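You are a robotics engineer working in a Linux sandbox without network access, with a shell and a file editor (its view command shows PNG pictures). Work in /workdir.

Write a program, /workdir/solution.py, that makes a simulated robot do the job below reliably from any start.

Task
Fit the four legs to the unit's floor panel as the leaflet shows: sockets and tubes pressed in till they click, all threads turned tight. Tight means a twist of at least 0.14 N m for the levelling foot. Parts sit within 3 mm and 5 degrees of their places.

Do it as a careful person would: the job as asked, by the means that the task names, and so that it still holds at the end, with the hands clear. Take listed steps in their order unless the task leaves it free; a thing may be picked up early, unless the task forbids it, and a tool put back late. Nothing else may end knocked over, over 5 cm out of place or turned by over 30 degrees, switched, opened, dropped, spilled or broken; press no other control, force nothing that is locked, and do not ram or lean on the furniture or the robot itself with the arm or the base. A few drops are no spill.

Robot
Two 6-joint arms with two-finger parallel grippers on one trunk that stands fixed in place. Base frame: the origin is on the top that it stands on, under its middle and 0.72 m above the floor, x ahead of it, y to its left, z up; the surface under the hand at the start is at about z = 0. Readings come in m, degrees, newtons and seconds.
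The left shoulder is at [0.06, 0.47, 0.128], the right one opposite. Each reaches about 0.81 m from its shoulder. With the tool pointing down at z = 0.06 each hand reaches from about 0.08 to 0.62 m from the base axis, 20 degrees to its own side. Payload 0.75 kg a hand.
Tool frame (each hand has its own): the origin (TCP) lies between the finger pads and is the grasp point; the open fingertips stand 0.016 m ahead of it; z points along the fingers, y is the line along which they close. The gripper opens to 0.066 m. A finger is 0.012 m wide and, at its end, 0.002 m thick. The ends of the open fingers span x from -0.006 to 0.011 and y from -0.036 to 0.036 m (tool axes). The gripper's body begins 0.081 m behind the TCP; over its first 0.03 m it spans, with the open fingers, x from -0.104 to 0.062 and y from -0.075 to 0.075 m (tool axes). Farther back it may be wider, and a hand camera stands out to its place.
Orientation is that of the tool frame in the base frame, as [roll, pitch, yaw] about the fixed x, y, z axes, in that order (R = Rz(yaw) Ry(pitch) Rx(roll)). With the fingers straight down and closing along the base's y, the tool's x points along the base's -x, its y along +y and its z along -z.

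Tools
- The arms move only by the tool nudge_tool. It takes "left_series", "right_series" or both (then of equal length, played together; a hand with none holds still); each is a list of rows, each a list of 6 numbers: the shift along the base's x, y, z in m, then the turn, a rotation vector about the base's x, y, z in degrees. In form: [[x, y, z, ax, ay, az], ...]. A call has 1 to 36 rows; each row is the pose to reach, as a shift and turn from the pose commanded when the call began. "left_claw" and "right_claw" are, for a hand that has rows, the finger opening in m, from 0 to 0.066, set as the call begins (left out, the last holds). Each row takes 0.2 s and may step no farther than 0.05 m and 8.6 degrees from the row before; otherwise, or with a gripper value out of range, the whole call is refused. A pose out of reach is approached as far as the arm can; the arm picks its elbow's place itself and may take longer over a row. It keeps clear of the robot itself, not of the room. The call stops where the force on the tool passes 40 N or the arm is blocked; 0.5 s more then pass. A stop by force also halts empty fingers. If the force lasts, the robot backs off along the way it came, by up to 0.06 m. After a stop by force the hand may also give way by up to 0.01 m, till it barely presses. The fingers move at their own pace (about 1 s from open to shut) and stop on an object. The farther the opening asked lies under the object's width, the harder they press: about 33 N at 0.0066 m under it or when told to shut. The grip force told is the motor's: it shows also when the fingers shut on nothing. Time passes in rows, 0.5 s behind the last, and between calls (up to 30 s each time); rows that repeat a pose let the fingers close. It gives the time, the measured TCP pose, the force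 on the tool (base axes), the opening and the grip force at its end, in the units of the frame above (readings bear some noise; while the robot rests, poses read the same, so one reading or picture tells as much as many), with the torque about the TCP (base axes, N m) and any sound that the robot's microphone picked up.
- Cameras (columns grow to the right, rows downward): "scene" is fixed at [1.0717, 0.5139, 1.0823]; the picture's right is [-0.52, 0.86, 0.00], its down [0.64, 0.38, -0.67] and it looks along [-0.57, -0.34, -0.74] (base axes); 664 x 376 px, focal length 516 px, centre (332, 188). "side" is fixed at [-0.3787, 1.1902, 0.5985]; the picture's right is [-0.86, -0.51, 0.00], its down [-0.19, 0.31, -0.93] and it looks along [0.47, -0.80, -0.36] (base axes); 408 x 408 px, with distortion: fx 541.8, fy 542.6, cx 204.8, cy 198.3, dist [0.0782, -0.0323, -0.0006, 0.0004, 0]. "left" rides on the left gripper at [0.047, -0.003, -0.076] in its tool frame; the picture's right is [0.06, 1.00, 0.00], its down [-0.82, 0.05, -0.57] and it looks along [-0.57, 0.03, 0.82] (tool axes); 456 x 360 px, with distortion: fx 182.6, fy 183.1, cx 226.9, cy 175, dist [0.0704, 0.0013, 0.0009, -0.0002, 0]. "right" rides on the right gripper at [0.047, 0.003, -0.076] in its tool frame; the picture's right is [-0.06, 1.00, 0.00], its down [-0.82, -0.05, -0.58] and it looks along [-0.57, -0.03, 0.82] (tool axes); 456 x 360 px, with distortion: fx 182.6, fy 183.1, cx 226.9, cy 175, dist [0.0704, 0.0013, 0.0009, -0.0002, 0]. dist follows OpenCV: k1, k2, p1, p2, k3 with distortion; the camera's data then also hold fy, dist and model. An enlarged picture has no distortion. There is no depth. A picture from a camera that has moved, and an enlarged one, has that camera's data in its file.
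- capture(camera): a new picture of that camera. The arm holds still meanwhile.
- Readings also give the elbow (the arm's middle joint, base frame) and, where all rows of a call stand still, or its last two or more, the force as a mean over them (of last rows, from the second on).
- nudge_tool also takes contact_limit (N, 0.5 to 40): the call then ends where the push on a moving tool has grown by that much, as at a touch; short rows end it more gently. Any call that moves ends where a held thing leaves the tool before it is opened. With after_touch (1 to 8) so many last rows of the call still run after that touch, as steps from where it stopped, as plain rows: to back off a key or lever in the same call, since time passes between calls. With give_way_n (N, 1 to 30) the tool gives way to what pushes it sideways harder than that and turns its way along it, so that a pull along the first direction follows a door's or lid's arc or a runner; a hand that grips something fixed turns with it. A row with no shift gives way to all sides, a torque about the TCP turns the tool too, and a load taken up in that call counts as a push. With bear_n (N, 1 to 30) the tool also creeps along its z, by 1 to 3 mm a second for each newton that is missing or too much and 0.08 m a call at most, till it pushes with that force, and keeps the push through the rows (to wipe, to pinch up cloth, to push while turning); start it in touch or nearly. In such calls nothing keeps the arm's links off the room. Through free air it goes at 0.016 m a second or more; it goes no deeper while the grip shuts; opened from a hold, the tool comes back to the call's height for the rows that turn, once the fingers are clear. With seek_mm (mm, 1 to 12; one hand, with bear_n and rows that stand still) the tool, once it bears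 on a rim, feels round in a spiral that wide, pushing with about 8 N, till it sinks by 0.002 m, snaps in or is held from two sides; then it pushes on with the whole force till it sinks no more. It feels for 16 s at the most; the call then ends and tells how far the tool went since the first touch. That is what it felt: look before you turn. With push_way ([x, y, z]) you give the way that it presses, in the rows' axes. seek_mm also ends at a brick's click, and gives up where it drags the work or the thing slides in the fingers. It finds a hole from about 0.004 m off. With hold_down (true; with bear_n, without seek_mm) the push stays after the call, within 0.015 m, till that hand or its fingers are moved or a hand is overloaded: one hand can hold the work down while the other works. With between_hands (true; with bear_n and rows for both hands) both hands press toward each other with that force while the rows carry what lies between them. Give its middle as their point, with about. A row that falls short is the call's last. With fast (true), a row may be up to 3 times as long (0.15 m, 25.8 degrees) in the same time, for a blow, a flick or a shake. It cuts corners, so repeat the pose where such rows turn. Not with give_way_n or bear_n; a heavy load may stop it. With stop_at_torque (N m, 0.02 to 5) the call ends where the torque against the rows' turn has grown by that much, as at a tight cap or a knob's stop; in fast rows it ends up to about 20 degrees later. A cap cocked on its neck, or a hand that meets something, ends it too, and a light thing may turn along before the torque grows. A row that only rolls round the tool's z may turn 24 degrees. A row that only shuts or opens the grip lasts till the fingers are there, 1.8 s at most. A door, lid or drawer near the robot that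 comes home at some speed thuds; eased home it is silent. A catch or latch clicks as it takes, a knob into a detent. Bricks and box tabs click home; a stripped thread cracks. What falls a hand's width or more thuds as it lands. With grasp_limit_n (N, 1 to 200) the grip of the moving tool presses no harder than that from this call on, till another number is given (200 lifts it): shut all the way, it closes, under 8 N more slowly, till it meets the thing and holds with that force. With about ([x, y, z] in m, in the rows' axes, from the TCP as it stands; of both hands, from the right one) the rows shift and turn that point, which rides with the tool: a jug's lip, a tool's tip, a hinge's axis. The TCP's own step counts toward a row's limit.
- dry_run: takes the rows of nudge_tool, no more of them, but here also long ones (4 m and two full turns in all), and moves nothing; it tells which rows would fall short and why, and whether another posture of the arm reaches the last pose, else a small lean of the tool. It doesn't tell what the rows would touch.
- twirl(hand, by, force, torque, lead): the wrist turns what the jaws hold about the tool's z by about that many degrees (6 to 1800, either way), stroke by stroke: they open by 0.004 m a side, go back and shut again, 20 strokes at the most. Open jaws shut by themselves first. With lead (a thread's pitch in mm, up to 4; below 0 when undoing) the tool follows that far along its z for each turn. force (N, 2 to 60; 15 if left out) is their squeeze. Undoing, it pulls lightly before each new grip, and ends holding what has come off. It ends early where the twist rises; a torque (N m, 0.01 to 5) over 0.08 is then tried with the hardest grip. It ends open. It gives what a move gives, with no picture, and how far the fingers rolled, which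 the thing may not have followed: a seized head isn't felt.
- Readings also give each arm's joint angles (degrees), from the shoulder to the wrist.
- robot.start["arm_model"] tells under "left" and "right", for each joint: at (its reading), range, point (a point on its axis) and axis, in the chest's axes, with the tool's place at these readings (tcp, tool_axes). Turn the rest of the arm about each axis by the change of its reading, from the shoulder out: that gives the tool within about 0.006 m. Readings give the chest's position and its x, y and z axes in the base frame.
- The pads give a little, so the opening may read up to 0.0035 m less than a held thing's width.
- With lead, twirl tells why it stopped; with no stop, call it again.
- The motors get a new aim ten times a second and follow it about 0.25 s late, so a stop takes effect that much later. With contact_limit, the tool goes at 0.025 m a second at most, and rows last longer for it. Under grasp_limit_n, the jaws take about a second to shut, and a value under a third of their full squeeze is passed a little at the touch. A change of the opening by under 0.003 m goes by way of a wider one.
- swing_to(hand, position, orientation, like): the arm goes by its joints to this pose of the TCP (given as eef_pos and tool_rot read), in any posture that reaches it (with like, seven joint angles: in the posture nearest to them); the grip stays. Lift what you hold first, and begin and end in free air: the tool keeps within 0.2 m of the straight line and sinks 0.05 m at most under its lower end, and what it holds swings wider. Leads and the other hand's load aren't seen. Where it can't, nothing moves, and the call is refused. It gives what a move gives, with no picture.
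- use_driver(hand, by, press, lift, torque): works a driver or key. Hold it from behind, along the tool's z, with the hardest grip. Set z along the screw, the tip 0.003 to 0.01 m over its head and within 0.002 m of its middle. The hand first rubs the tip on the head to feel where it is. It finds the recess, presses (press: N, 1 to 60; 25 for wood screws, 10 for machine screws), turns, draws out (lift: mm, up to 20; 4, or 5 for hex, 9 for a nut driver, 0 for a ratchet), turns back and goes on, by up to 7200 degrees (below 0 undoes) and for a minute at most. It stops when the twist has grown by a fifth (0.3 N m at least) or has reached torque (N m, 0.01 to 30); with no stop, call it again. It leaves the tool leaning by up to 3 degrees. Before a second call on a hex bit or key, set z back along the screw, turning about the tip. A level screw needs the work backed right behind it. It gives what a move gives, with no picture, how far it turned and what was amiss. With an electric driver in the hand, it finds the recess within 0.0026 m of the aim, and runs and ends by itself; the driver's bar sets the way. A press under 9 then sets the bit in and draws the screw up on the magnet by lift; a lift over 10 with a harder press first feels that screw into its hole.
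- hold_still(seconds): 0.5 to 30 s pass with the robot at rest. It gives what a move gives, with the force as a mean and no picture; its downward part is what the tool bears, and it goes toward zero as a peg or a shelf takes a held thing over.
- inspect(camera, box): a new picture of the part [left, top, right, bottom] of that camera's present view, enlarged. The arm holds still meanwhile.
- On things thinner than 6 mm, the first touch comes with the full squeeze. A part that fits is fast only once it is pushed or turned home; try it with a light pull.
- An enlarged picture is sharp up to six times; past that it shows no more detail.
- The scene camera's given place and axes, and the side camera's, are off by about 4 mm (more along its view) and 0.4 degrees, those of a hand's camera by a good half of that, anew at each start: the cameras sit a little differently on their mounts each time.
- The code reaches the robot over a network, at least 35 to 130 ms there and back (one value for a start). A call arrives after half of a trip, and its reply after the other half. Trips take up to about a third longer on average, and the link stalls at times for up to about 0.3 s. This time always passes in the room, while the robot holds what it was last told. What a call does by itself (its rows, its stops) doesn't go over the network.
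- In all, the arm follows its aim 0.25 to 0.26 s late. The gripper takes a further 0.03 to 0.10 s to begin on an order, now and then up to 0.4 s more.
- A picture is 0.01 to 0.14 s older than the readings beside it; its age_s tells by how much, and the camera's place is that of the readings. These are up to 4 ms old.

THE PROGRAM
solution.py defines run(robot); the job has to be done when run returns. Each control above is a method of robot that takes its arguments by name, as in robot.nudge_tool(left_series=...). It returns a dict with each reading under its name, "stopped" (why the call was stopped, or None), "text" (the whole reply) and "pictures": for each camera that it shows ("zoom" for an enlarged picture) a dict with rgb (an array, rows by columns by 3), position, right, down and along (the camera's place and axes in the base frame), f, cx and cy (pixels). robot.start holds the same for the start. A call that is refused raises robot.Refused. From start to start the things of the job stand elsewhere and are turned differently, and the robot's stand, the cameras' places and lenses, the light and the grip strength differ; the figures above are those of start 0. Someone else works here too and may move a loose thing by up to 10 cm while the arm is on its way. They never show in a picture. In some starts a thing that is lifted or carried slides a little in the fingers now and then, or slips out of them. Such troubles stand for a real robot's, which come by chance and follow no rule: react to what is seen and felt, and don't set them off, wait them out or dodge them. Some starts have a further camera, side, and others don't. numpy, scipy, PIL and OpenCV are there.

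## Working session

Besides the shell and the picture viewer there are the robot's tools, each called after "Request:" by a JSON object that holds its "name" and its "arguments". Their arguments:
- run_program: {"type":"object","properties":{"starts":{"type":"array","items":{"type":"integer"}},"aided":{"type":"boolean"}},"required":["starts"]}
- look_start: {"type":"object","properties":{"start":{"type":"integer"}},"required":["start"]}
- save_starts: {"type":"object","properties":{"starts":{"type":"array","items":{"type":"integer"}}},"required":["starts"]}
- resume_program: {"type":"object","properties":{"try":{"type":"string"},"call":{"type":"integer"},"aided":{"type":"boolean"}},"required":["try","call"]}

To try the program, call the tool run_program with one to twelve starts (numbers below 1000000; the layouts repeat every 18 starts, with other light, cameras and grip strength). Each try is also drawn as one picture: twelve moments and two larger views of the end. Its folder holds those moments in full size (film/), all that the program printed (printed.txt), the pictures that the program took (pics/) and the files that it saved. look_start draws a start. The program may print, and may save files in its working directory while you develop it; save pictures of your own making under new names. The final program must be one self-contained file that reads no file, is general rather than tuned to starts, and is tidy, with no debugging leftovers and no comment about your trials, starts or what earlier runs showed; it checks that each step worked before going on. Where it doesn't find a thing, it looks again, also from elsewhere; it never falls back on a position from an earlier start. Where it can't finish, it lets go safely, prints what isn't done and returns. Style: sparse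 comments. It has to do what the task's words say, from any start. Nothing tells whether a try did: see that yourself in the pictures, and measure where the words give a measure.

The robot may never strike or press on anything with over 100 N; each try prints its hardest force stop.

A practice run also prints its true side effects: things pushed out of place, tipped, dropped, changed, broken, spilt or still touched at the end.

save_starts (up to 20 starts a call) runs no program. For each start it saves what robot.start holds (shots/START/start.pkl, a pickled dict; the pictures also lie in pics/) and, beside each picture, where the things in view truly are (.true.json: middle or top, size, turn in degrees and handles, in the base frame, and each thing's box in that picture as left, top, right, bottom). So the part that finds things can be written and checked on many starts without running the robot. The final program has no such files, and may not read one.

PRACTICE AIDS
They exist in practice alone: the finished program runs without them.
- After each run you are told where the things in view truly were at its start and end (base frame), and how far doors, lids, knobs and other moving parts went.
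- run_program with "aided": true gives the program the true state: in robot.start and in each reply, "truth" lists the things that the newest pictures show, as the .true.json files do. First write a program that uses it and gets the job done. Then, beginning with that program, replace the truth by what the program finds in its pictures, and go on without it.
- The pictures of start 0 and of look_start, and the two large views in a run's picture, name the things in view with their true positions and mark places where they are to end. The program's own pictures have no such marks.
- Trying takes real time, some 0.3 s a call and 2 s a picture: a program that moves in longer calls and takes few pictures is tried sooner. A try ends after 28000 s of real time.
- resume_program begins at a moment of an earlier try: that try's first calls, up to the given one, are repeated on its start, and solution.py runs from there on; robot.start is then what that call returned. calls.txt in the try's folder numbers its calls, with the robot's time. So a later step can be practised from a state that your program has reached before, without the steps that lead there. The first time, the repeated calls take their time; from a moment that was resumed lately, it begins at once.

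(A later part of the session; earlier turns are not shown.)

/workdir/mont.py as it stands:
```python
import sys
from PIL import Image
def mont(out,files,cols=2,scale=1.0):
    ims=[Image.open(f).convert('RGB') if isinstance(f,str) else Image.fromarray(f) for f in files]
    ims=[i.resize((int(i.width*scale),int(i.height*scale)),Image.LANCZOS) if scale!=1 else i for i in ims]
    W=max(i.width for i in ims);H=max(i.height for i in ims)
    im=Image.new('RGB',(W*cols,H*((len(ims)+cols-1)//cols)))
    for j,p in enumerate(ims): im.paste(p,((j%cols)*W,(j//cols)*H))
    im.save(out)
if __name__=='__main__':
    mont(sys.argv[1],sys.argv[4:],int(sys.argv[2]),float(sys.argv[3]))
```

```bash
cd /workdir; head -c 29000 src/f_job.py
```

```text
# The job

ROLLS = np.arange(-150, 151, 15) * DEG
SURVEY = [(-70, 0.3, 0), (-60, 0.35, 0), (-50, 0.4, 0), (-40, 0.5, 0), (-10, 0.5, 0), (-10, 0.4, 0), (10, 0.25, 0),
          (30, 0.15, 10), (-10, 0.15, 10), (-90, 0.2, 10)]
CUBE = np.array(list(product((-1, 1), repeat=3)))


def hover(kind):
    return HEIGHT[kind] + 0.03 - GRIP_HEIGHT[kind]


class Job(World):
    def __init__(self, robot):
        super().__init__(robot)
        self.active = self.unscrewed = None

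    # Getting about

    def park(self, arm):
        self.travel(arm, arm.from_polar(0, 0.22, 0.26))

    def turn_to(self, arm):
        if self.active not in (None, arm):
            self.park(self.active)
        self.active = arm

    def above(self, arm, T):
        """T, raised till the hand and its load clear all parts."""
        top = HEIGHT["tube"] + (0, 0, 0.024, 0.04)[max(self.fitted)] + 0.03 * (self.unscrewed is not None)
        return raised(T, max(0, top + 0.025 + (0.045 if arm.held is None else arm.held[2, 3]) - T[2, 3]))

    def route(self, arm, target):
        ends = [self.above(arm, T) for T in (arm.T, target)]
        vias = [arm.from_polar(swing, np.clip(radius, 0.18, 0.48), *rest) for swing, radius, *rest in map(arm.polar, ends)]
        return [ends[0], *vias * int(flat_distance(*ends) > 0.1), ends[1], target]

    def travel(self, arm, target, claw=None):
        arm.move(*self.route(arm, target), claw=claw)

    def others(self, T):
        posts = self.posts()
        return posts[np.abs(flat(posts) - flat(T[:3, 3])) > 0.025]

    def handiest(self, arm, options, T):
        """Of options (a cost and a list of poses) to work at T, the number of the best that the arm can follow."""
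        posts = self.others(T)
        costs = np.array([cost + max(self.crowding(posts, hand) for hand in hands) + 0.1 * arm.polar(hands[0])[3] ** 2
                          for cost, hands in options])
        for i in np.argsort(costs)[:40]:
            first, *rest = options[i][1]
            if abs(arm.polar(first)[3]) < 160 * DEG and arm.can_follow(self.route(arm, first) + rest):
                dbg('   option', list(np.argsort(costs)).index(i), 'cost %.2f' % costs[i], 'polar', arm.polar(options[i][1][-1]) * [1 / DEG, 1, 1, 1 / DEG, 1 / DEG, 1 / DEG])  #D
                return i
        raise Setback(f"the {arm.hand} arm can't reach {T[:2, 3].round(2)}")

    # Finding things

    def glance(self, arm):
        view = self.look(arm.hand)
        view.panel = self.sight_panel(view)
        return view

    def sweep(self, arm, shift=0):
        self.turn_to(arm)
        for swing, radius, lean in SURVEY:
            self.travel(arm, arm.from_polar(np.sign(arm.shoulder[1]) * (swing + shift) * DEG, radius, 0.28, 0, 0, lean * DEG))
            yield self.look(arm.hand)

    def find_panel(self):
        if self.spot_panel([self.look(name) for name in self.lenses]):
            return
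        for arm in self.arms.values():
            for view in self.sweep(arm):
                if self.spot_panel([view] + [self.look(name) for name in self.fixed]):
                    return
        raise Setback("the panel was not found")

    def calibrate(self, arm):
        self.turn_to(arm)
        for roll, z in ((0, 0.2), (65, 0.17), (-65, 0.17)):
            swing, radius = arm.polar(self.panel)[:2]
            self.travel(arm, self.above(arm, arm.from_polar(swing, min(radius, 0.5), z, roll * DEG) @ pose([0.03, 0, 0])))
            if not self.glance(arm).panel.good:
                self.find_panel()

    def survey(self):
        views = []
        for arm in self.arms.values():
            self.calibrate(arm)
            for view in self.sweep(arm, shift=wrap(12 * self.surveys, 36)):
                self.sight_panel(view)
                views.append(view)
        self.loose, self.surveys = [], self.surveys + 1
        self.take_stock(views)
        self.map_clutter(views)
        dbg('survey', [(p.kind[0], *p.T[:2, 3].round(3).tolist()) for p in self.loose]); cv2.imwrite('clutter.png', (self.clutter[::-1, ::-1] * 255).astype('u1'))  #D

    def nearest(self, kind, T, within):
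        parts = [part for part in self.loose if part.kind == kind and flat_distance(part.T, T) < within]
        return min(parts, key=lambda part: flat_distance(part.T, T), default=None)

    def forget(self, part):
        self.loose = [other for other in self.loose if other is not part]

    def approach(self, arm, part):
        """Come down over the part, following it if it has been moved; gives it as seen from there, and the grasp."""
        for _ in range(4):
            kind, expected = part
            grasp = self.grasp_for(arm, part)
            self.travel(arm, self.above(arm, grasp), OPEN)
            self.take_stock([self.glance(arm)])
            part = self.nearest(*part, 0.13) or self.look_around(arm, part)
            if flat_distance(part.T, expected) > 0.02:
                dbg('   moved', expected[:3, 3], part.T[:3, 3])  #D
                continue
            arm.move(pose((part.T - expected)[:3, 3] + UP * hover(kind)) @ grasp)
            view = self.look(arm.hand, apply(part.T, CUBE * 0.045 + UP * HEIGHT[kind] / 2))
            starts = [part.T @ pose(R=rz(yaw * DEG)) for yaw in range(0, 90, 30 if kind == "socket" else 90)]
            fit = fit_part(view, kind, starts, spread(4, 3, 0.5, 10))
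            dbg('   table fit', fit.shift * U, fit.found, '%.2f' % fit.support)  #D
            if fit.support > 0.6:
                self.forget(part)
                return Part(kind, fit.T), arm.within_reach(pose((fit.T - expected)[:3, 3]) @ grasp @ pose([-0.002, 0, 0]))
        self.forget(part)
        raise Setback(f"what looked like a {part.kind} is none")

    def look_around(self, arm, part):
        swing, radius = arm.polar(part.T)[:2]
        for out in (-0.08, 0.04):
            self.travel(arm, arm.from_polar(swing, np.clip(radius + out, 0.15, 0.5), 0.28, 0, 0, 5 * DEG))
            self.take_stock([self.glance(arm)])
            if self.nearest(*part, 0.13):
                return self.nearest(*part, 0.13)
        raise Setback(f"a {part.kind} is not where it was")

    # Choosing

    def assign(self, kind):
        """The part to fetch next, the arm to fetch it with, and its corner."""
        corners = [corner for corner in range(4) if self.fitted[corner] == KINDS.index(kind)]
        parts = [part for part in self.loose if part.kind == kind]

        def effort(arm, T, comfortable):
            return arm.distance(T) + (max(0, arm.distance(T) - comfortable) / 0.015) ** 2

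        def errand(part, corner):
            return min(((effort(fetcher, part.T, 0.59) + effort(fitter, seat(self.panel, corner, kind), 0.55)
                         + 2 * (fetcher is not fitter), part, fetcher, corner, fitter)
                        for fetcher, fitter in product(self.arms.values(), repeat=2)), key=lambda choice: choice[0])

        plans = [list(map(errand, parts, order)) for order in permutations(corners, len(parts))]
        plan = min(plans, key=lambda plan: sum(choice[0] for choice in plan))
        return min(plan, key=lambda choice: choice[0])[1:]

    def grasp_for(self, arm, part):
        swing, radius, z = arm.polar(part.T)[:3]
        options = []
        for roll, lean in product(ROLLS, np.array([0, -10, -20, -30]) * DEG):
            T = arm.within_reach(arm.from_polar(swing, radius, z + GRIP_HEIGHT[part.kind], roll) @ pose(R=ry(-lean)))
            options.append(((T[2, 1] / (2 * DEG)) ** 2 + abs(T[2, 0]) / (8 * DEG), [T]))
        return options[self.handiest(arm, options, part.T)][1][0]

    def handover_spot(self):
        """A free place, on the table or the panel, that both arms reach."""
        posts = np.vstack([self.posts(), [post_round("socket", seat(self.panel, corner, "socket")) for corner in range(4)]])
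        room = (np.abs(TABLE[..., None] - flat(posts)) - posts[:, 2]).min(-1)
        cost = np.maximum(np.max([np.abs(TABLE - flat(arm.shoulder)) for arm in self.arms.values()], 0), 0.52)
        cost += 3 * np.maximum(0.07 - room, 0) - 0.1 * room + (np.abs(self.off_panel(TABLE)) < 0.04)
        return self.standing(TABLE.flat[np.argmin(cost + cv2.dilate(self.clutter, np.ones((21, 21))))])

    # Handling

    def check_grip(self, arm, kind):
        if abs(arm.gap + 0.001 - GRIP_WIDTH[kind]) > 0.0065:
            raise Setback(f"the {kind} is not in the {arm.hand} hand")

    def pick(self, arm, part):
        self.turn_to(arm)
        part, grasp = self.approach(arm, part)
        self.loose.append(part)
        arm.move(raised(grasp, arm.T[2, 3] - grasp[2, 3] - 0.005), grasp, speed=0.08)
        arm.settle(grasp, 0.002)
        arm.grip(0)
        dbg('   gripped', arm.gap, between(grasp, arm.T)[:3] * 1e3, arm.reply[arm.hand + '_finger_force'])  #D
        self.check_grip(arm, part.kind)
        arm.held = inv(arm.T) @ self.loose.pop().T
        arm.held[1, 3] = 0

    def sight_held(self, arm, kind):
        """See how the part sits in the fingers, and where the panel is from here."""
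        self.check_grip(arm, kind)
        view, T = self.look(arm.hand), arm.T @ arm.held
        for doubt in (1, 3):
            cov = spread_in(arm.T @ pose([0, 0, 0.008]), [2.5 * doubt, 0.5, 2.5 * doubt], [1.5, 5 * doubt, 3 * doubt], T)
            fit = fit_part(view, kind, [T], cov)
            dbg('   held fit', (inv(arm.T) @ fit.T)[:3, 3] * 1e3, (inv(arm.T) @ fit.T)[:2, 2] / DEG, fit.shift * U, fit.found, '%.2f' % fit.support, arm.gap)  #D
            if fit.support > 0.7:
                break
        if fit.support < 0.5:
            raise Setback(f"the {kind} can't be made out in the {arm.hand} hand")
        arm.held = inv(arm.T) @ fit.T
        view.covered |= view.mask(pieces_at(kind, fit.T), 3)
        return self.sight_panel(view).good

    def bring(self, arm, kind, place, entry):
        """Carry the part to just over place(), which it enters by that depth; gives the goal as turned to suit the hand."""
        options, turns = [], [pose(R=rz(yaw * DEG)) for yaw in range(0, 360, 90 if kind == "socket" else 15)]
        for T in turns:
            over, down = (arm.within_reach(raised(place() @ T, dz), arm.held) for dz in (entry + 0.014, 0))
            beside = arm.within_reach(pose(-0.04 * over[:3, 0] * [1, 1, 0]) @ raised(place() @ T, entry + 0.014), arm.held)
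            options.append((tilt_of(down @ arm.held) / DEG + tilt_of(beside @ arm.held) / (10 * DEG), [beside, over, down]))
        choice = self.handiest(arm, options, place())
        aimed_at = place()
        self.travel(arm, options[choice][1][0])
        if not self.sight_held(arm, kind) and entry:
            self.travel(arm, raised(self.above(arm, arm.T), 0.06))
            self.find_panel()
            raise Setback("the panel is not where it was")
        if flat_distance(place(), aimed_at) > 0.015:
            raise Setback("the panel is not where it was")
        goal = place() @ turns[choice]
        over, near = (arm.within_reach(raised(goal, entry + dz), arm.held) for dz in (0.011, 0.004))
        arm.move(over, speed=0.1)
        arm.move(near, speed=0.06)
        arm.settle(near)
        dbg('   near', between(near, arm.T) * U)  #D
        self.check_grip(arm, kind)
        return goal

    def lower(self, arm, goal, step, force):
        """Push the part toward the goal by a step; gives the height that is left."""
        left = (arm.T @ arm.held - goal)[2, 3]
        arm.bear(arm.within_reach(raised(goal, left - step), arm.held), force, rows=3 + int(step / 0.004))
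        dbg('   lower', force, between(goal, arm.T @ arm.held) * U, arm.reply[arm.hand + '_wrist_force'], arm.gap, extra(arm.reply))  #D
        return (arm.T @ arm.held - goal)[2, 3]

    def let_go(self, arm):
        arm.bear(arm.T, 0, rows=2)
        arm.grip(OPEN)
        arm.held = None

    def set_down(self, arm, kind, spot):
        goal = self.bring(arm, kind, lambda: spot, 0)
        self.lower(arm, goal, 0.005, 1)
        self.let_go(arm)
        self.loose.append(Part(kind, goal))

    def jostled(self):
        self.belief.loosen("panel", [0.002, 0.002, 0.7 * DEG])

    def press_in(self, arm, kind, corner):
        goal = self.bring(arm, kind, lambda: seat(self.panel, corner, kind), ENTRY[kind])
        self.jostled()
        left = self.lower(arm, goal, 0.009, 5)
        if left > ENTRY[kind] - 0.003:
            left = self.lower(arm, goal, 0.004, 10)
        if left > ENTRY[kind] - 0.0025:
            arm.bear(arm.T, 0)
            raise Setback(f"a {kind} does not go in")
        if left > 0.008:
            left = self.lower(arm, goal, left - 0.004, 6)
        for force in (14, 20, 25, 30):
            if "heard: snap" not in arm.reply["text"]:
                left = self.lower(arm, goal, np.clip(left, 0.001, 0.004), force)
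        clicked = "heard: snap" in arm.reply["text"]
        self.lower(arm, goal, 0.001, min(arm.push, 14))
        self.let_go(arm)
        arm.move(raised(arm.T, hover(kind)))
        T = self.sight_on_leg(arm, kind, corner, 0)
        if not clicked or abs(T[2, 3] - SEAT[kind]) > 0.003:
            self.loose.append(Part(kind, T))
            raise Setback(f"a {kind} did not click home")
        self.fitted[corner] += 1

    def sight_on_leg(self, arm, kind, corner, rise):
        """Where the newest part of a leg is, which is expected that much over its seat."""
        view = self.look(arm.hand)
        fingers, T = view.covered, raised(seat(self.panel, corner, kind), rise)
        view.covered = fingers | view.mask(pieces_at(kind, T), 12)
        sure = self.sight_panel(view).good
        view.covered, view.T = fingers, arm.camera()
        fit = Fit(view, lambda T: part_edges(view, kind, T, SHOWING[kind]), raised(seat(self.panel, corner, kind), rise),
                  spread(1 if sure else 4, 4, 1, 1))
        dbg('   on leg', sure, between(seat(self.panel, corner, kind), fit.T) * U, fit.found, '%.2f' % fit.support)  #D
        if fit.support < 0.5:
            raise Setback(f"a {kind} is not on its leg")
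        return fit.T

    def put_on(self, arm, corner):
        goal = self.bring(arm, "foot", lambda: seat(self.panel, corner, "foot"), ENTRY["foot"])
        self.jostled()
        left = self.lower(arm, goal, 0.011, 1)
        if left > THREAD_LENGTH + 0.002:
            left = self.lower(arm, goal, 0.003, 4)
        if left > THREAD_LENGTH + 0.003:
            arm.bear(arm.T, 0)
            raise Setback("a foot does not go onto its tube")
        self.let_go(arm)
        self.unscrewed = corner

    def stroke_range(self, arm, foot):
        """The widest range of rolls through which the hand can turn at the foot."""
        swing, radius, z = arm.polar(foot)[:3]
        for half in ROLLS[ROLLS > 20 * DEG][::-2]:
            hands = [arm.from_polar(swing, radius, z + GRIP_HEIGHT["foot"], roll) for roll in (half, -half)]
            if arm.can_follow(hands):
                return half
        raise Setback("there is no room to turn a foot")

    def screw_tight(self, arm, corner):
        half = self.stroke_range(arm, seat(self.panel, corner, "foot"))
        rise, home, idle, roll = THREAD_LENGTH, False, 0, half

        def hand_at(foot, dz=0.0):
            swing, radius, z = arm.polar(foot)[:3]
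            return arm.within_reach(arm.from_polar(swing, radius, z + GRIP_HEIGHT["foot"] + dz, roll))

        start = hand_at(seat(self.panel, corner, "foot"), rise + 0.005)
        arm.move(*(self.route(arm, start) if flat_distance(arm.T, start) > 0.004 else [start]))
        for _ in range(6 + int(6 * np.pi / half)):
            foot = self.sight_on_leg(arm, "foot", corner, rise)
            rise = foot[2, 3] - SEAT["foot"]
            home = home and rise < 0.004
            roll = max(arm.polar(arm.T)[3], 24 * DEG - half) if home else half
            arm.move(hand_at(foot), speed=0.06)
            arm.settle(hand_at(foot), 0.001)
            arm.grip(0, 12 + 4 * idle + 8 * home)
            self.check_grip(arm, "foot")
            self.jostled()
            before, gripped = arm.q[5], arm.T
            if home:
                free = arm.roll(24 * DEG, DEG, stop_at_torque=0.35)
            else:
                free = arm.roll(2 * half, 15 * DEG, PITCH, stop_at_torque=0.15)
            turned = arm.q[5] - before
            dbg('   stroke %.0f' % (turned / DEG), free, between(hand_at(foot), gripped)[:3] * 1e3, between(hand_at(foot), arm.T)[:3] * 1e3, arm.reply[arm.hand + '_wrist_force'], arm.reply[arm.hand + '_ft_torque'], arm.gap, [x[:60] for x in extra(arm.reply)])  #D
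            tight = not free and "torque" in (arm.reply["stopped"] or "")
            arm.grip(OPEN)
            if free:
                arm.roll(-turned, 20 * DEG, -PITCH / 2)
            else:
                arm.back_off(0.025)
            if home and tight:
                break
            home, idle = tight, idle + (free and rise < 0.001)
            rise = max(0, rise - PITCH * turned / (2 * np.pi))
        else:
            raise Setback("a foot does not get tight")
        top = hand_at(foot, HEIGHT["foot"] + FINGER[0, 0] - GRIP_HEIGHT["foot"])
        arm.move(raised(top, 0.006), speed=0.06, claw=0.02)
        arm.bear(raised(top, -0.001), 16, rows=5)
        arm.move(raised(top, 0.015), speed=0.06, claw=OPEN)
        if abs(self.sight_on_leg(arm, "foot", corner, 0)[2, 3] - SEAT["foot"]) > 0.003:
            raise Setback("a foot is tight but not home")
        self.fitted[corner] += 1
        self.unscrewed = None

    def advance(self):
        """Fit the next part, going on from whatever has been done toward it."""
        kind = KINDS[min(self.fitted)]
        if self.unscrewed is not None:
            return self.screw_tight(self.active, self.unscrewed)
        if self.active is None or self.active.held is None:
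            if not any(part.kind == kind for part in self.loose):
                self.survey()
            if not any(part.kind == kind for part in self.loose):
                raise Setback(f"no {kind} was found")
            part, fetcher, self.corner, self.fitter = self.assign(kind)
            mark(self, kind, part.T[:2, 3], fetcher.hand, self.corner, self.fitter.hand)  #D
            self.pick(fetcher, part)
        if self.active is not self.fitter:
            self.set_down(self.active, kind, self.handover_spot())
        elif kind == "foot":
            self.put_on(self.active, self.corner)
        else:
            self.press_in(self.active, kind, self.corner)

    def recover(self):
        for arm in self.arms.values():
            if arm.held is not None and arm.gap < 0.01:
                arm.held = None
            if arm.held is None and arm.gap < OPEN - 0.003:
                arm.grip(OPEN)
            if arm.command is None:
                arm.back_off(0.03)
        self.jostled()

    def work(self):
        self.surveys = 0
        found = self.spot_panel([self.view_of(*camera) for camera in self.lenses.items()])
        for arm in self.arms.values():
            arm.anchor()
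            self.park(arm)
        if not found:
            self.find_panel()
        self.go_on()

    def go_on(self):
        setbacks = 0
        while min(self.fitted) < len(KINDS) and setbacks < 4:
            done = sum(self.fitted)
            try:
                self.advance()
            except (Setback, self.robot.Refused) as trouble:
                print("Setback:", trouble)
                setbacks += 1
                self.recover()
            if sum(self.fitted) > done:
                setbacks = 0
        self.park(self.active)
        print(self.fitted)


def run(robot):
    Job(robot).work()
```

```bash
cd /workdir; cat dev/logwrap.py dev/lib.py dev/dl.py dev/pic.py dev/tr.py; ls runs; ls runs/014_start27 | head -50; ls runs/014_start27/pics | head
```

```text
import pickle as _pk, time as _tm
class Logged:
    def __init__(s, robot):
        s._r=robot; s.start=robot.start; s.Refused=robot.Refused; s.log=[]; s.n=0
        s.log.append(('start',{},s._strip(robot.start)))
    def _strip(s,r):
        d={k:v for k,v in r.items() if k!='pictures'}
        d['pictures']={c:{a:b for a,b in p.items() if a!='rgb'} for c,p in r.get('pictures',{}).items()}
        return d
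    def __getattr__(s,name):
        f=getattr(s._r,name)
        def g(**kw):
            t=_tm.time()
            s.n+=1
            try:
                r=f(**kw)
            except s.Refused as e:
                s.log.append((name,kw,{'refused':str(e),'pictures':{}}))
                raise
            d=s._strip(r); d['wall']=_tm.time()-t
            d['n']=s.n
            s.log.append((name,kw,d))
            return r
        return g
    def save(s):
        _pk.dump(s.log,open('log.pkl','wb'))


np.set_printoptions(precision=2,suppress=True,linewidth=200)
U=np.array([1e3]*3+[180/np.pi]*3)
def extra(r): return [l for l in r['text'].split('\n') if not l.startswith(('time','left_','right_','chest','stops so')) and 'joints allow' not in l]
_R=[None]; _print=print
def dbg(*a):
    with open('dbg.txt','a') as f: _print(_R[0].n,*a,file=f)
def print(*a):
    _print(_R[0].n,*a); dbg('!!',*a)
def _enc(W,v):
    if isinstance(v,Arm): return ('@arm',v.hand)
    if isinstance(v,Part): return ('@part',*v)
    if isinstance(v,list): return [_enc(W,x) for x in v]
    return v
def _dec(W,v):
    if isinstance(v,tuple) and len(v) and isinstance(v[0],str) and v[0]=='@arm': return W.arms[v[1]]
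    if isinstance(v,tuple) and len(v) and isinstance(v[0],str) and v[0]=='@part': return Part(*v[1:])
    if isinstance(v,list): return [_dec(W,x) for x in v]
    return v
def mark(W,*a):
    _pk.dump(dict(W={k:_enc(W,v) for k,v in W.__dict__.items() if k not in('arms','belief','robot','lenses')},belief=W.belief.__dict__,arms={h:{k:v for k,v in a.__dict__.items() if k not in('belief','robot')} for h,a in W.arms.items()}),open('ck_%d.pkl'%W.robot.n,'wb'))
    _pk.dump(W.lenses,open('lenses.pkl','wb'))
    dbg('CK',*a,'t=%.0f wall=%.0f'%(max(x.reply['time'] for x in W.arms.values()),_tm.time()-W.robot.t0))
def restore(robot,d,n):
    path='/workdir/runs/%s/'%d; d=_pk.load(open(path+'ck_%d.pkl'%n,'rb')); W=Job.__new__(Job); W.belief=Belief(); W.belief.__dict__.update(d['belief']); W.arms={}
    for h,v in d['arms'].items():
        a=W.arms[h]=Arm.__new__(Arm); a.__dict__.update(v); a.belief=W.belief; a.robot=robot
    W.__dict__.update({k:_dec(W,v) for k,v in d['W'].items()}); W.lenses=_pk.load(open(path+'lenses.pkl','rb'))
    W.robot=robot; robot.n=n
    return W
_sp=World.sight_panel
def _sight(s,view):
    f=_sp(s,view)
    if f.shown>25 and (not f.good or f.surprise>3.2): dbg('   panel?',view.name,f.good,f.found,'%.2f %.1f'%(f.support,f.surprise),f.shift*U)
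    return f
World.sight_panel=_sight
main=run
def run(robot):
    robot=_R[0]=Logged(robot); robot.t0=_tm.time()
    try: main(robot)
    finally: robot.save(); dbg('END wall=%.0f'%(_tm.time()-robot.t0))
import glob
from dl import *
exec(''.join(open(f).read() for f in sorted(glob.glob('/workdir/src/*.py'))))
class Fake:
    Refused=RuntimeError
    def __init__(s,start): s.start=start
def draw(view,fit=None,k=2,edges=None,gamma=.75):
    im=cv2.resize((255*(view.rgb/255)**gamma).astype('u1'),None,fx=k,fy=k,interpolation=cv2.INTER_CUBIC)
    cs,_=cv2.findContours(cv2.resize(view.covered,None,fx=k,fy=k),cv2.RETR_LIST,cv2.CHAIN_APPROX_NONE); cv2.drawContours(im,cs,-1,(255,0,255),1)
    def dots(uv,m):
        for a,o in zip(uv,m):
            if np.isfinite(a).all() and abs(a).max()<3000: cv2.circle(im,tuple(int(v) for v in a*k),1,(0,255,0) if o else (255,0,0),-1)
    if fit is not None and hasattr(fit,'uv'): dots(fit.uv,fit.matched)
    if edges is not None: dots(view.project(edges[:,:3]),np.ones(len(edges)))
    return im
_init=Fit.__init__
def _fi(s,view,*a,**k):
    _init(s,view,*a,**k)
    if hasattr(s,'edges'): s.uv=view.project(s.edges[:,:3])
Fit.__init__=_fi
U=np.array([1e3]*3+[180/np.pi]*3)
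class Replay:
    Refused=RuntimeError
    def __init__(s,L): s.L=L; s.start=L[0][2]; s.n=0
    def __getattr__(s,name):
        def g(**kw):
            s.n+=1; nm,k,r=s.L[s.n]
            assert nm==name,(s.n,nm,name)
            if 'refused' in r: raise RuntimeError(r['refused'])
            return r
        return g
def views_of(d,upto=10**9):
    L=load(d); W=World(Fake(L[0][2])); V=[W.view_of(c,p) for c,p in L[0][2]['pictures'].items()]; W.spot_panel(V); V=[]
    for n,(name,kw,r) in enumerate(L[1:upto],1):
        if name in('nudge_tool','swing_to') and 'refused' not in r:
            for h in HANDS:
                if h+'_series' in kw or kw.get('hand')==h: W.arms[h].read(r)
        if name=='capture':
            v=W.view_of(kw['camera'],r['pictures'][kw['camera']]); v.good=W.sight_panel(v).good; v.n=n; V.append(v)
    return W,V,L
import pickle, glob, json, os, numpy as np, cv2, sys
from PIL import Image
from scipy.spatial.transform import Rotation as Rot
sys.path.insert(0,'/workdir')
from mont import mont
np.set_printoptions(precision=3,suppress=True,linewidth=170)
class Lazy(dict):
    def __missing__(s,k):
        if k=='rgb': return np.array(Image.open(s['file']).convert('RGB'))
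        raise KeyError(k)
def rundir(n):
    return sorted(glob.glob('/workdir/runs/%03d_*'%n))[0] if isinstance(n,int) else n
def load(n):
    d=rundir(n)
    L=pickle.load(open(d+'/log.pkl','rb'))
    fs=sorted([f for f in glob.glob(d+'/pics/*.png') if not os.path.basename(f).startswith('000_')],key=lambda f:int(os.path.basename(f).split('_')[0]))
    need=sum(len(r['pictures']) for _,_,r in L[1:])
    if need!=len(fs): print('warning: pictures',need,len(fs))
    fs=fs[max(0,len(fs)-need):]
    i=0
    for j,(name,kw,r) in enumerate(L):
        for c in r['pictures']:
            p=r['pictures'][c]=Lazy(r['pictures'][c])
            if j==0: p['file']=d+'/pics/000_%s.png'%c
            elif i<len(fs): p['file']=fs[i]; i+=1
    return L
def proj(p,X):
    d=np.asarray(X)-p['position']
    z=d@p['along']; x=(d@p['right'])/z; y=(d@p['down'])/z
    if 'dist' in p:
        k1,k2,p1,p2,k3=p['dist']; r2=x*x+y*y; s=1+k1*r2+k2*r2*r2
        x,y=x*s+2*p1*x*y+p2*(r2+2*x*x),y*s+p1*(r2+2*y*y)+2*p2*x*y
    return np.stack([p['cx']+p['f']*x,p['cy']+p.get('fy',p['f'])*y],-1)
def truth(i):
    T={}
    for f in sorted(glob.glob(f'/workdir/shots/{i}/pics/*.true.json')):
        for t in json.load(open(f))['things']: T[(t['name'],tuple(t['centre']))]=t
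    return list(T.values())
def shot(i): return pickle.load(open(f'/workdir/shots/{i}/start.pkl','rb'))
from dl import *
# pic.py run cols scale n n n
L=load('/workdir/runs/'+sys.argv[1]); P={r.get('n',i):p for i,(_,_,r) in enumerate(L) for p in r['pictures'].values()}
ims=[]
for n in map(int,sys.argv[4:]):
    n=min(P,key=lambda k:abs(k-n+.1)); im=P[n]['rgb'].copy(); cv2.putText(im,str(n),(5,20),0,.6,(255,0,0),2); ims.append(im)
mont('/tmp/f.png',ims,int(sys.argv[2]),float(sys.argv[3]))
from dl import *
# tr.py run name x y : history of the thing that ends nearest to x y
L=pickle.load(open('/workdir/runs/'+sys.argv[1]+'/log.pkl','rb')); last=None; p=np.array(list(map(float,sys.argv[3:5])))
for nm,k,r in L:
    for t in r.get('truth',[]):
        if sys.argv[2] in t['name'] and np.linalg.norm(t['centre'][:2]-p)<.03 and (t['centre'][2],t['tilt'])!=last:
            last=(t['centre'][2],t['tilt']); print(r.get('n'),last,end='; ')
002_start1
003_start17
004_start17
004_start3
005_start17
006_start17
007_start17
008_start17
009_start17
010_start0
010_start10
010_start12
010_start2
010_start4
010_start5
010_start7
010_start8
010_start9
011_start17
012_start0
012_start17
013_start17
014_start20
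014_start22
014_start24
014_start26
014_start27
014_start28
014_start30
014_start33
calls.txt
ck_103.pkl
ck_133.pkl
ck_148.pkl
ck_173.pkl
ck_196.pkl
ck_219.pkl
ck_243.pkl
ck_263.pkl
ck_285.pkl
ck_345.pkl
ck_413.pkl
ck_483.pkl
ck_501.pkl
ck_57.pkl
ck_79.pkl
clutter.png
dbg.txt
film
film.png
lenses.pkl
log.pkl
pics
printed.txt
solution.py
000_left.json
000_left.png
000_right.json
000_right.png
000_scene.json
000_scene.png
000_side.json
000_side.png
008_left.json
008_left.png
```

View /workdir/start0/pics/000_scene.png

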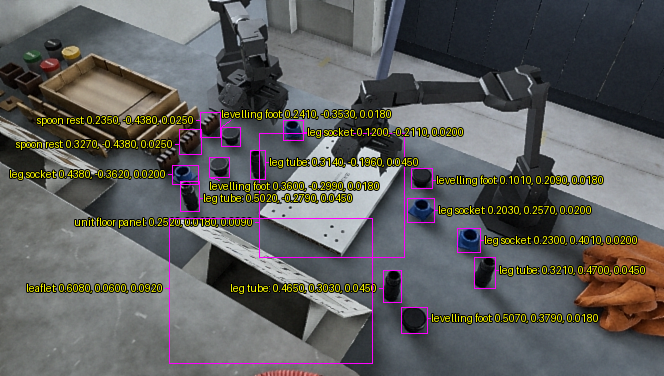

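```bash
cd /workdir; cat runs/014_start27/dbg.txt | cut -c1-210 | sed -n '1,200p'
```

```text
57 survey [('s', 0.524, -0.28), ('f', 0.252, -0.132), ('f', 0.16, -0.132), ('t', 0.464, -0.124), ('f', 0.368, 0.356), ('s', 0.252, 0.348), ('t', 0.376, -0.156), ('f', 0.448, 0.472), ('s', 0.072, -0.192), ('s', 
57 CK socket [0.25 0.35] left 1 left t=101 wall=180
59    option 0 cost 0.00 polar [-32.42   0.23   0.03   0.     0.     0.  ]
63    table fit [-0.82 -0.73 -0.38  0.45  0.62 10.27] 243 0.98
65    gripped 0.0408 [-0.2  -0.01 -1.27] 22.8
66    option 0 cost 0.01 polar [-77.95   0.32   0.04  20.89   0.2   -0.65]
68    held fit [ 1.15 -0.58 34.02] [-0.37  0.01] [-0.13 -0.86 -0.78 -0.29 -0.12  0.15] 148 0.99 0.0408
70    settle [-0.94  0.91 -0.4 ]
71    near [-0.56 -0.08 -0.04 -0.03 -0.05  0.06]
72    lower 5 [-0.7   0.75  4.9  -0.01 -0.04 -0.05] [-1.0, 0.7, 11.1] 0.0408 []
73    lower 14 [-0.66  0.51 -0.09  0.14  0.09 -0.07] [0.0, -2.3, 18.9] 0.0408 []
74    lower 20 [-0.23  0.04 -1.26 -0.15 -0.11 -0.1 ] [0.0, -1.8, 27.6] 0.0408 ['heard: snap']
75    lower 14 [-0.38 -0.04 -1.44 -0.12  0.03 -0.16] [-2.0, 8.2, 19.4] 0.0408 []
79    on leg True [ 0.27 -0.32 -1.29  0.32  0.45  0.14] 245 0.99
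79 CK socket [0.24 0.49] left 3 left t=151 wall=250
80    option 0 cost 0.00 polar [ 5.84  0.18  0.03 -0.    0.    0.  ]
84    table fit [ -2.01  -2.42  -0.44   0.19   0.74 -12.17] 229 0.99
86    gripped 0.0409 [ 1.4  -0.38 -0.78] 22.4
87    option 0 cost 0.39 polar [-45.99   0.54   0.04 -70.22  -0.89  -0.03]
89    held fit [ 2.06 -0.54 34.05] [-0.38 -0.06] [-1.11 -1.01 -0.31 -0.32  0.4   0.28] 137 1.00 0.0409
91    settle [-1.74  0.85 -2.31]
92    settle [-0.4  -1.16  0.09]
93    settle [-0.54  1.01 -0.62]
94    near [ 0.08 -0.86  1.98 -0.26  0.1  -0.15]
95    lower 5 [ 0.19  0.25  7.39  0.1  -0.35  0.18] [0.2, 1.0, 5.0] 0.0409 []
96    lower 10 [-0.07  0.07  4.4  -0.31 -0.05  0.18] [3.2, -4.4, 12.9] 0.0409 []
97    lower 14 [ 0.01  0.    3.92 -0.12 -0.27  0.13] [-0.3, 0.7, 18.2] 0.0409 []
98    lower 20 [-0.07 -0.23 -0.71  0.1  -0.05  0.02] [0.3, -0.1, 21.8] 0.0409 ['heard: snap']
99    lower 14 [-0.07 -0.25 -0.8  -0.02 -0.07 -0.05] [-1.5, 0.3, 14.5] 0.0408 []
103    on leg True [-0.33  0.15 -1.1   0.71 -0.13 -0.04] 230 1.00
103 CK socket [ 0.52 -0.28] right 2 right t=192 wall=324
105    option 0 cost 0.00 polar [22.26  0.5   0.03 -0.    0.    0.  ]
109    table fit [-0.42  1.24  0.13 -0.01 -0.   -0.  ] 0 0.00
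110    option 0 cost 0.00 polar [22.09  0.51  0.03 -0.    0.    0.  ]
114    moved [ 0.53 -0.28  0.  ] [ 0.46 -0.27  0.  ]
115    option 0 cost 0.16 polar [26.56  0.44  0.03 30.    0.    0.  ]
119    table fit [  0.25  -3.1   -0.06   0.38   0.41 -20.13] 250 0.98
121    gripped 0.0408 [ 0.11 -0.96 -0.64] 22.7
122    option 0 cost 0.01 polar [76.95  0.49  0.04 16.05 -0.57 -0.1 ]
124    held fit [ 0.6   0.24 34.3 ] [ 0.06 -0.14] [-0.28  0.72 -0.45  0.03 -0.43 -0.35] 148 1.00 0.0408
126    near [ 0.04 -0.32 -0.25  0.01  0.08  0.01]
127    lower 5 [ 0.71 -0.46  5.69 -0.14 -0.25 -0.  ] [0.2, 1.3, 8.9] 0.0408 []
128    lower 14 [ 0.97 -0.53  0.43 -0.02 -0.03 -0.1 ] [-0.6, 3.4, 16.1] 0.0408 ['heard: snap']
129    lower 14 [ 0.91 -0.49 -0.57 -0.03 -0.07 -0.08] [1.9, 4.4, 17.8] 0.0408 []
133    on leg True [-0.03  0.16 -0.75  0.06 -0.02  0.02] 254 1.00
133 CK socket [ 0.07 -0.19] right 0 left t=240 wall=402
134    option 0 cost 0.00 polar [87.51  0.28  0.03 -0.    0.    0.  ]
138    table fit [-0.92 -0.46 -0.23 -0.21  0.08 -4.2 ] 234 1.00
140    gripped 0.042 [-0.35 -0.79 -0.77] 23.3
141    option 0 cost 0.10 polar [66.7   0.55  0.05 -5.45  0.02 -0.05]
143    held fit [ 0.22  0.29 33.8 ] [0.15 0.04] [ 0.17  0.91 -0.04  0.18 -0.1  -0.25] 139 1.00 0.042
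145    near [ 0.26 -0.19 -1.01  0.04 -0.19  0.1 ]
146    lower 1 [-0.41 -0.07  0.33  0.19 -0.05 -0.  ] [0.5, 1.3, 2.1] 0.042 []
148 CK socket [0.28 0.03] left 0 left t=264 wall=435
150    option 0 cost 0.00 polar [-63.74   0.49   0.05  -0.     0.     0.  ]
154    table fit [-1.21 -1.05 -0.52  0.5   0.3  -0.16] 234 1.00
155    settle [-0.94  1.89  0.68]
156    settle [ 1.46 -1.65  3.01]
157    settle [-0.83  1.9  -2.14]
159    gripped 0.0417 [ 0.47 -1.7   1.43] 22.4
160    option 0 cost 0.22 polar [-35.06   0.41   0.04 -12.18  -0.23  -0.93]
162    held fit [ 3.45 -0.34 35.89] [-1.   -0.27] [ 0.1  -0.61  0.02  0.19 -0.15  3.2 ] 142 0.97 0.0417
164    settle [-0.59 -0.71 -1.32]
165    near [-0.4  -0.43 -1.33  0.1   0.22  0.12]
166    lower 5 [-0.3   0.05  5.19  0.01 -0.23  0.11] [0.0, -0.2, 10.6] 0.0417 []
167    lower 14 [-0.31  0.47  0.02 -0.04 -0.03  0.03] [-0.5, -0.3, 15.2] 0.0417 []
168    lower 20 [-0.04 -0.22 -3.82  0.33  0.05 -0.3 ] [-3.5, 3.2, 18.2] 0.0417 ['heard: snap']
169    lower 14 [ 0.03 -0.29 -3.96  0.01 -0.12 -0.29] [2.4, -2.0, 18.9] 0.0417 []
173    on leg True [-0.08  0.01 -1.11  0.63  0.5   0.07] 234 1.00
173 CK tube [0.17 0.56] left 0 left t=308 wall=508
174    option 0 cost 0.08 polar [41.01  0.14  0.05 -0.    0.    0.  ]
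178    table fit [ 0.27  0.26 -1.71  0.4   0.43  2.14] 195 0.77
180    gripped 0.0372 [ 0.26 -1.05 -1.31] 22.5
181    option 0 cost 0.05 polar [-35.1    0.41   0.07 -44.77  -0.12   0.52]
183    held fit [ 0.7  -0.25 44.38] [ 0.42 -0.43] [-0.14 -0.56  1.32 -0.13  0.    0.18] 96 0.75 0.0372
185    settle [-0.83  1.08  0.23]
186    settle [ 1.56 -0.78  1.77]
187    settle [-2.83  1.14 -2.05]
188    near [ 1.71 -0.12  1.45  0.07 -0.25 -0.16]
189    lower 5 [-1.06  0.22 18.21 -0.04  0.04  0.12] [3.7, -1.7, 3.1] 0.0372 []
190    lower 6 [-1.16  0.65  1.34  0.2   0.25  0.05] [2.4, -3.6, 2.7] 0.0372 []
191    lower 14 [-0.79  0.1  -0.49 -0.02 -0.04  0.04] [4.3, -3.2, 17.9] 0.0372 ['heard: snap']
192    lower 14 [-0.72  0.11 -0.57 -0.02 -0.04  0.04] [-4.7, 4.1, 16.2] 0.0372 []
196    on leg True [-1.11  2.41 -1.35  2.19  0.55  0.05] 172 0.89
196 CK tube [0.14 0.34] left 1 left t=348 wall=580
197    option 0 cost 0.10 polar [-57.89   0.16   0.05  -0.     0.     0.  ]
201    table fit [ 1.38 -2.49 -1.25 -0.05  0.07 -0.43] 193 0.80
203    gripped 0.0334 [-1.67  1.15  0.12] 23.2
204    option 0 cost 0.00 polar [-78.15   0.32   0.07   6.96   0.01   0.35]
206    held fit [ 0.37 -0.5  48.19] [-0.64 -0.05] [-0.65  0.34 -1.06  0.96  0.23 -0.98] 79 0.65 0.0334
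206    held fit [ 0.39 -0.5  48.18] [-0.63 -0.02] [-0.65  0.35 -1.05  0.92  0.29 -4.1 ] 77 0.64 0.0334
208    settle [-0.63  0.59 -0.72]
209    settle [-0.64  0.69 -0.51]
210    settle [0.9  0.14 0.9 ]
211    near [-0.05 -0.2   0.26  0.04  0.07  0.23]
212    lower 5 [-0.18  0.07 16.53 -0.15 -0.02 -0.16] [1.8, -2.8, 3.0] 0.0334 []
213    lower 6 [ 0.26  0.13  2.25 -0.11 -0.1   0.22] [-0.2, -5.1, 3.2] 0.0334 []
214    lower 14 [ 0.46 -0.25 -1.16 -0.34 -0.07  0.13] [0.2, -2.6, 17.6] 0.0334 ['heard: snap']
215    lower 14 [ 0.48 -0.82 -1.31 -0.32 -0.08  0.06] [-0.4, 6.5, 16.1] 0.0334 []
219    on leg True [-0.63  3.15 -1.46  2.21  0.9   0.06] 173 0.87
219 CK tube [ 0.38 -0.16] right 2 right t=385 wall=638
221    option 0 cost 0.00 polar [44.44  0.44  0.05  0.    0.    0.  ]
225    table fit [ 0.76  0.99 -0.33  0.53 -0.13  1.63] 213 0.85
226    settle [ 0.23 -2.11  0.74]
228    gripped 0.0334 [1.53 0.03 1.05] 22.6
229    option 0 cost 0.00 polar [76.84  0.49  0.07 -2.69 -0.36  0.39]
231    held fit [ 5.21  0.32 48.26] [-0.32 -0.13] [-0.87 -1.85 -0.23 -0.73 -0.04 -0.61] 107 0.96 0.0334
233    settle [-0.28 -1.64 -0.37]
234    settle [ 0.67 -0.66 -0.09]
235    settle [-1.32  0.89  0.66]
236    near [ 2.14  0.43 -0.53  0.35  0.31 -0.22]
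237    lower 5 [ 0.48 -1.05 13.99 -0.45  0.1  -0.04] [1.4, 1.7, 3.5] 0.0334 []
238    lower 6 [ 0.21 -0.33  0.15 -0.39  0.08 -0.06] [1.7, 3.2, 9.1] 0.0334 ['heard: snap']
239    lower 6 [ 0.23 -0.18  0.17 -0.07  0.05 -0.02] [0.7, 6.3, 6.5] 0.0334 []
243    on leg True [-0.83 -2.76 -0.6  -2.13  0.67 -0.08] 177 0.90
243 CK tube [ 0.46 -0.12] right 3 left t=425 wall=702
244    option 0 cost 0.04 polar [40.85  0.53  0.05  0.    0.    0.  ]
248    table fit [ 0.35  0.4  -0.63  0.4  -0.06  0.23] 203 0.80
249    settle [ 2.12  1.05 -0.04]
250    settle [ 0.93  0.89 -3.13]
252    gripped 0.0338 [-0.02 -0.22 -0.43] 22.5
253    option 0 cost 0.06 polar [66.89  0.55  0.06 48.82 -0.51 -0.  ]
255    held fit [ 1.11  0.3  45.94] [ 0.54 -0.3 ] [-0.57  0.48  0.62  0.16  0.02 -1.09] 104 0.91 0.0338
257    settle [-0.9   0.28 -3.49]
258    settle [ 0.7   0.48 -3.08]
259    settle [-0.2  -0.17 -3.15]
260    near [-0.5  -0.29  0.88  0.08  0.13  0.04]
261    lower 1 [ 0.32  0.14  0.19  0.16 -0.08 -0.13] [1.2, 2.1, 7.0] 0.0338 []
263 CK tube [0.28 0.03] left 3 left t=460 wall=745
265    option 0 cost 0.00 polar [-63.74   0.49   0.07  -0.     0.     0.  ]
269    table fit [ 0.32  0.24 -0.84  0.14  0.1   1.18] 205 0.85
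270    settle [-1.15 -0.01  2.89]
271    settle [-0.79 -0.25  4.13]
273    gripped 0.0338 [ 0.37 -1.61  0.87] 23.1
274    option 0 cost 0.24 polar [-45.86   0.54   0.07 -47.71  -0.13  -0.29]
276    held fit [ 3.54 -0.62 47.06] [-0.22  0.14] [-0.64 -0.13  0.79 -0.08  0.03  0.55] 100 0.82 0.0338
278    near [-0.26 -0.57 -1.85 -0.07 -0.01  0.13]
279    lower 5 [-0.44  0.5  12.8   0.22  0.12  0.13] [2.0, -3.3, 3.6] 0.0338 []
280    lower 6 [-0.21  0.24  0.02  0.36  0.25  0.03] [7.9, -6.9, 9.3] 0.0338 ['heard: snap']
281    lower 6 [-0.23  0.01  0.03 -0.09 -0.04  0.1 ] [10.3, -8.3, 6.0] 0.0338 []
285    on leg True [-0.52  2.73 -1.38  2.17  0.18  0.01] 163 0.80
285 CK foot [0.45 0.47] left 0 left t=500 wall=797
286    option 0 cost 0.00 polar [ 0.3   0.39  0.03 -0.    0.    0.  ]
290    table fit [ 3.8   1.23 -4.48  0.2  -0.23  0.68] 115 0.61
292    gripped 0.0517 [-0.01  0.09  0.69] 22.6
293    option 0 cost 0.00 polar [-34.84   0.41   0.13   5.98  -0.36   0.09]
295    held fit [ 3.57 -0.37 31.15] [ 0.77 -0.73] [-1.5   0.45  3.53  0.01 -0.75  1.48] 95 0.81 0.0517
297    near [ 0.7   0.06  0.4  -0.05 -0.19 -0.1 ]
298    lower 1 [-0.45  0.39 12.3  -0.05  0.06 -0.01] [-2.2, 2.0, 0.1] 0.0517 []
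303    on leg True [-0.74 -0.41 10.65 -0.7   1.64  0.11] 113 0.78
306    stroke 299 True [-0.24  0.82  0.21] [-0.59  0.43 -1.62] [-0.5, -0.5, -0.4] [0.01, 0.12, 0.12] 0.0536 []
309    on leg True [-0.9  -0.35  8.85 -0.78  1.35  0.05] 117 0.85
312    stroke 299 True [0.12 0.1  0.44] [ 0.44  0.33 -1.87] [-0.4, -1.0, 0.2] [0.03, 0.09, 0.15] 0.0539 []
315    on leg True [-0.75 -0.52  6.63 -0.96  1.26  0.11] 114 0.84
318    stroke 300 True [0.15 0.24 0.24] [-0.02  0.51 -1.95] [-2.8, 0.9, -0.4] [-0.2, -0.03, 0.12] 0.0534 []
321    on leg True [-0.94 -0.41  4.05 -0.9   1.06  0.05] 107 0.78
322    settle [0.97 0.31 1.22]
325    stroke 300 True [ 0.31  0.17 -0.33] [ 0.03  0.48 -2.47] [-0.9, 0.4, -0.5] [0.11, -0.11, 0.11] 0.0536 []
328    on leg True [-0.81 -0.44  1.77 -1.01  0.82  0.  ] 109 0.80
331    stroke 291 False [-0.16  0.45  0.55] [-0.85  0.78 -1.8 ] [0.6, 0.4, -0.3] [-0.1, -0.06, -0.32] 0.0539 ['stopped in row 21 (left hand): the torque grew by the amount']
335    on leg True [-0.11  0.25 -0.61  0.13  0.23  0.06] 131 0.77
338    stroke 11 False [ 0.21 -0.49  0.32] [ 0.2  -0.59  0.37] [-0.3, 0.0, -0.4] [-0.02, -0.13, 0.08] 0.0532 ['stopped in row 14 (left hand): the torque grew by the amount']
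345    on leg True [-0.82  0.85 -0.67 -0.18  0.06  0.  ] 142 0.77
345 CK foot [0.37 0.36] left 1 left t=623 wall=997
346    option 0 cost 0.02 polar [-20.3    0.33   0.03  15.     0.     0.  ]
350    table fit [ 3.45 -2.27 -4.74  0.56 -0.37 -2.15] 125 0.67
351    settle [-1.66 -1.39  0.7 ]
352    settle [-1.66 -1.36 -1.11]
354    gripped 0.0514 [ 1.41  0.25 -0.65] 22.7
355    option 0 cost 0.00 polar [-78.19   0.32   0.13   1.47  -0.53   0.11]
357    held fit [ 4.69  0.29 30.28] [ 2.39 -1.18] [ 0.05  1.22  3.07 -2.05 -1.15  0.11] 110 0.91 0.0514
359    near [ 0.09  0.15  0.14  0.17  0.05 -0.06]
360    lower 1 [ 0.07 -0.75 12.04 -0.03  0.04  0.01] [1.6, -1.0, 2.3] 0.0514 []
365    on leg True [ 0.5   0.03 10.5  -0.37 -0.8  -0.06] 132 0.85
366    settle [-0.84 -0.62 -0.38]
369    stroke 300 True [-0.75  0.18 -0.13] [-0.78  0.3  -1.81] [-0.3, -0.1, -0.4] [0.05, -0.01, 0.1] 0.0539 []
372    on leg True [ 0.59 -0.11  8.06  0.29 -0.78  0.02] 116 0.83
373    settle [-1.08  0.87 -0.04]
376    stroke 300 True [-0.46 -0.38  0.26] [-0.54  0.26 -1.2 ] [-1.0, -0.3, 0.7] [0.2, -0.08, 0.07] 0.0537 []
379    on leg True [ 0.38 -0.33  5.82  0.15 -0.63 -0.06] 113 0.81
380    settle [-0.87  1.76 -1.47]
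381    settle [-0.04 -1.3   1.1 ]
382    settle [-0.35  1.53 -1.07]
385    stroke 299 True [ 0.02 -1.36  0.63] [-0.31 -0.94 -0.34] [-0.8, 0.8, 0.1] [0.06, 0.05, 0.09] 0.0532 []
388    on leg True [ 0.21 -0.56  3.28  0.73 -0.91 -0.05] 114 0.80
391    stroke 299 True [-0.57 -0.12  1.05] [-0.91  0.21 -0.8 ] [-0.8, 2.4, 0.2] [0.12, -0.04, 0.09] 0.0537 []
394    on leg True [ 0.2  -0.27  0.86 -0.02 -0.76  0.19] 111 0.81
395    settle [-0.96  0.32  0.04]
398    stroke 246 False [0.17 0.39 0.26] [-0.45 -0.27 -0.81] [0.9, -1.4, 2.6] [-0.08, -0.03, -0.32] 0.0534 ['stopped in row 19 (left hand): the torque grew by the amount']
402    on leg True [ 0.28  0.   -0.39  0.64  0.68 -0.1 ] 123 0.73
403    settle [ 0.85 -1.04 -0.51]
406    stroke 9 False [0.45 0.42 0.14] [0.43 0.38 0.05] [0.2, -1.6, 1.4] [0.08, 0.08, -0.06] 0.0532 ['stopped in row 12 (left hand): the torque grew by the amount']
413    on leg True [-0.44  1.4  -1.38  1.21 -0.54 -0.04] 116 0.63
413 CK foot [ 0.16 -0.13] right 2 right t=762 wall=1240
416    option 0 cost 0.01 polar [73.5   0.35  0.03 15.    0.    0.  ]
420    table fit [-2.23  0.31  0.3  -0.74  0.52  3.  ] 163 0.95
422    gripped 0.0534 [ 0.24 -0.96 -2.19] 22.8
423    option 0 cost 0.00 polar [76.89  0.49  0.13 -4.88 -0.53 -0.5 ]
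425    held fit [ 0.74 -0.11 31.88] [-0.96  0.34] [ 0.16  0.14 -0.06 -0.65 -0.66 -0.  ] 110 1.00 0.0534
427    near [-0.14  0.62 -1.82 -0.11 -0.1   0.13]
```

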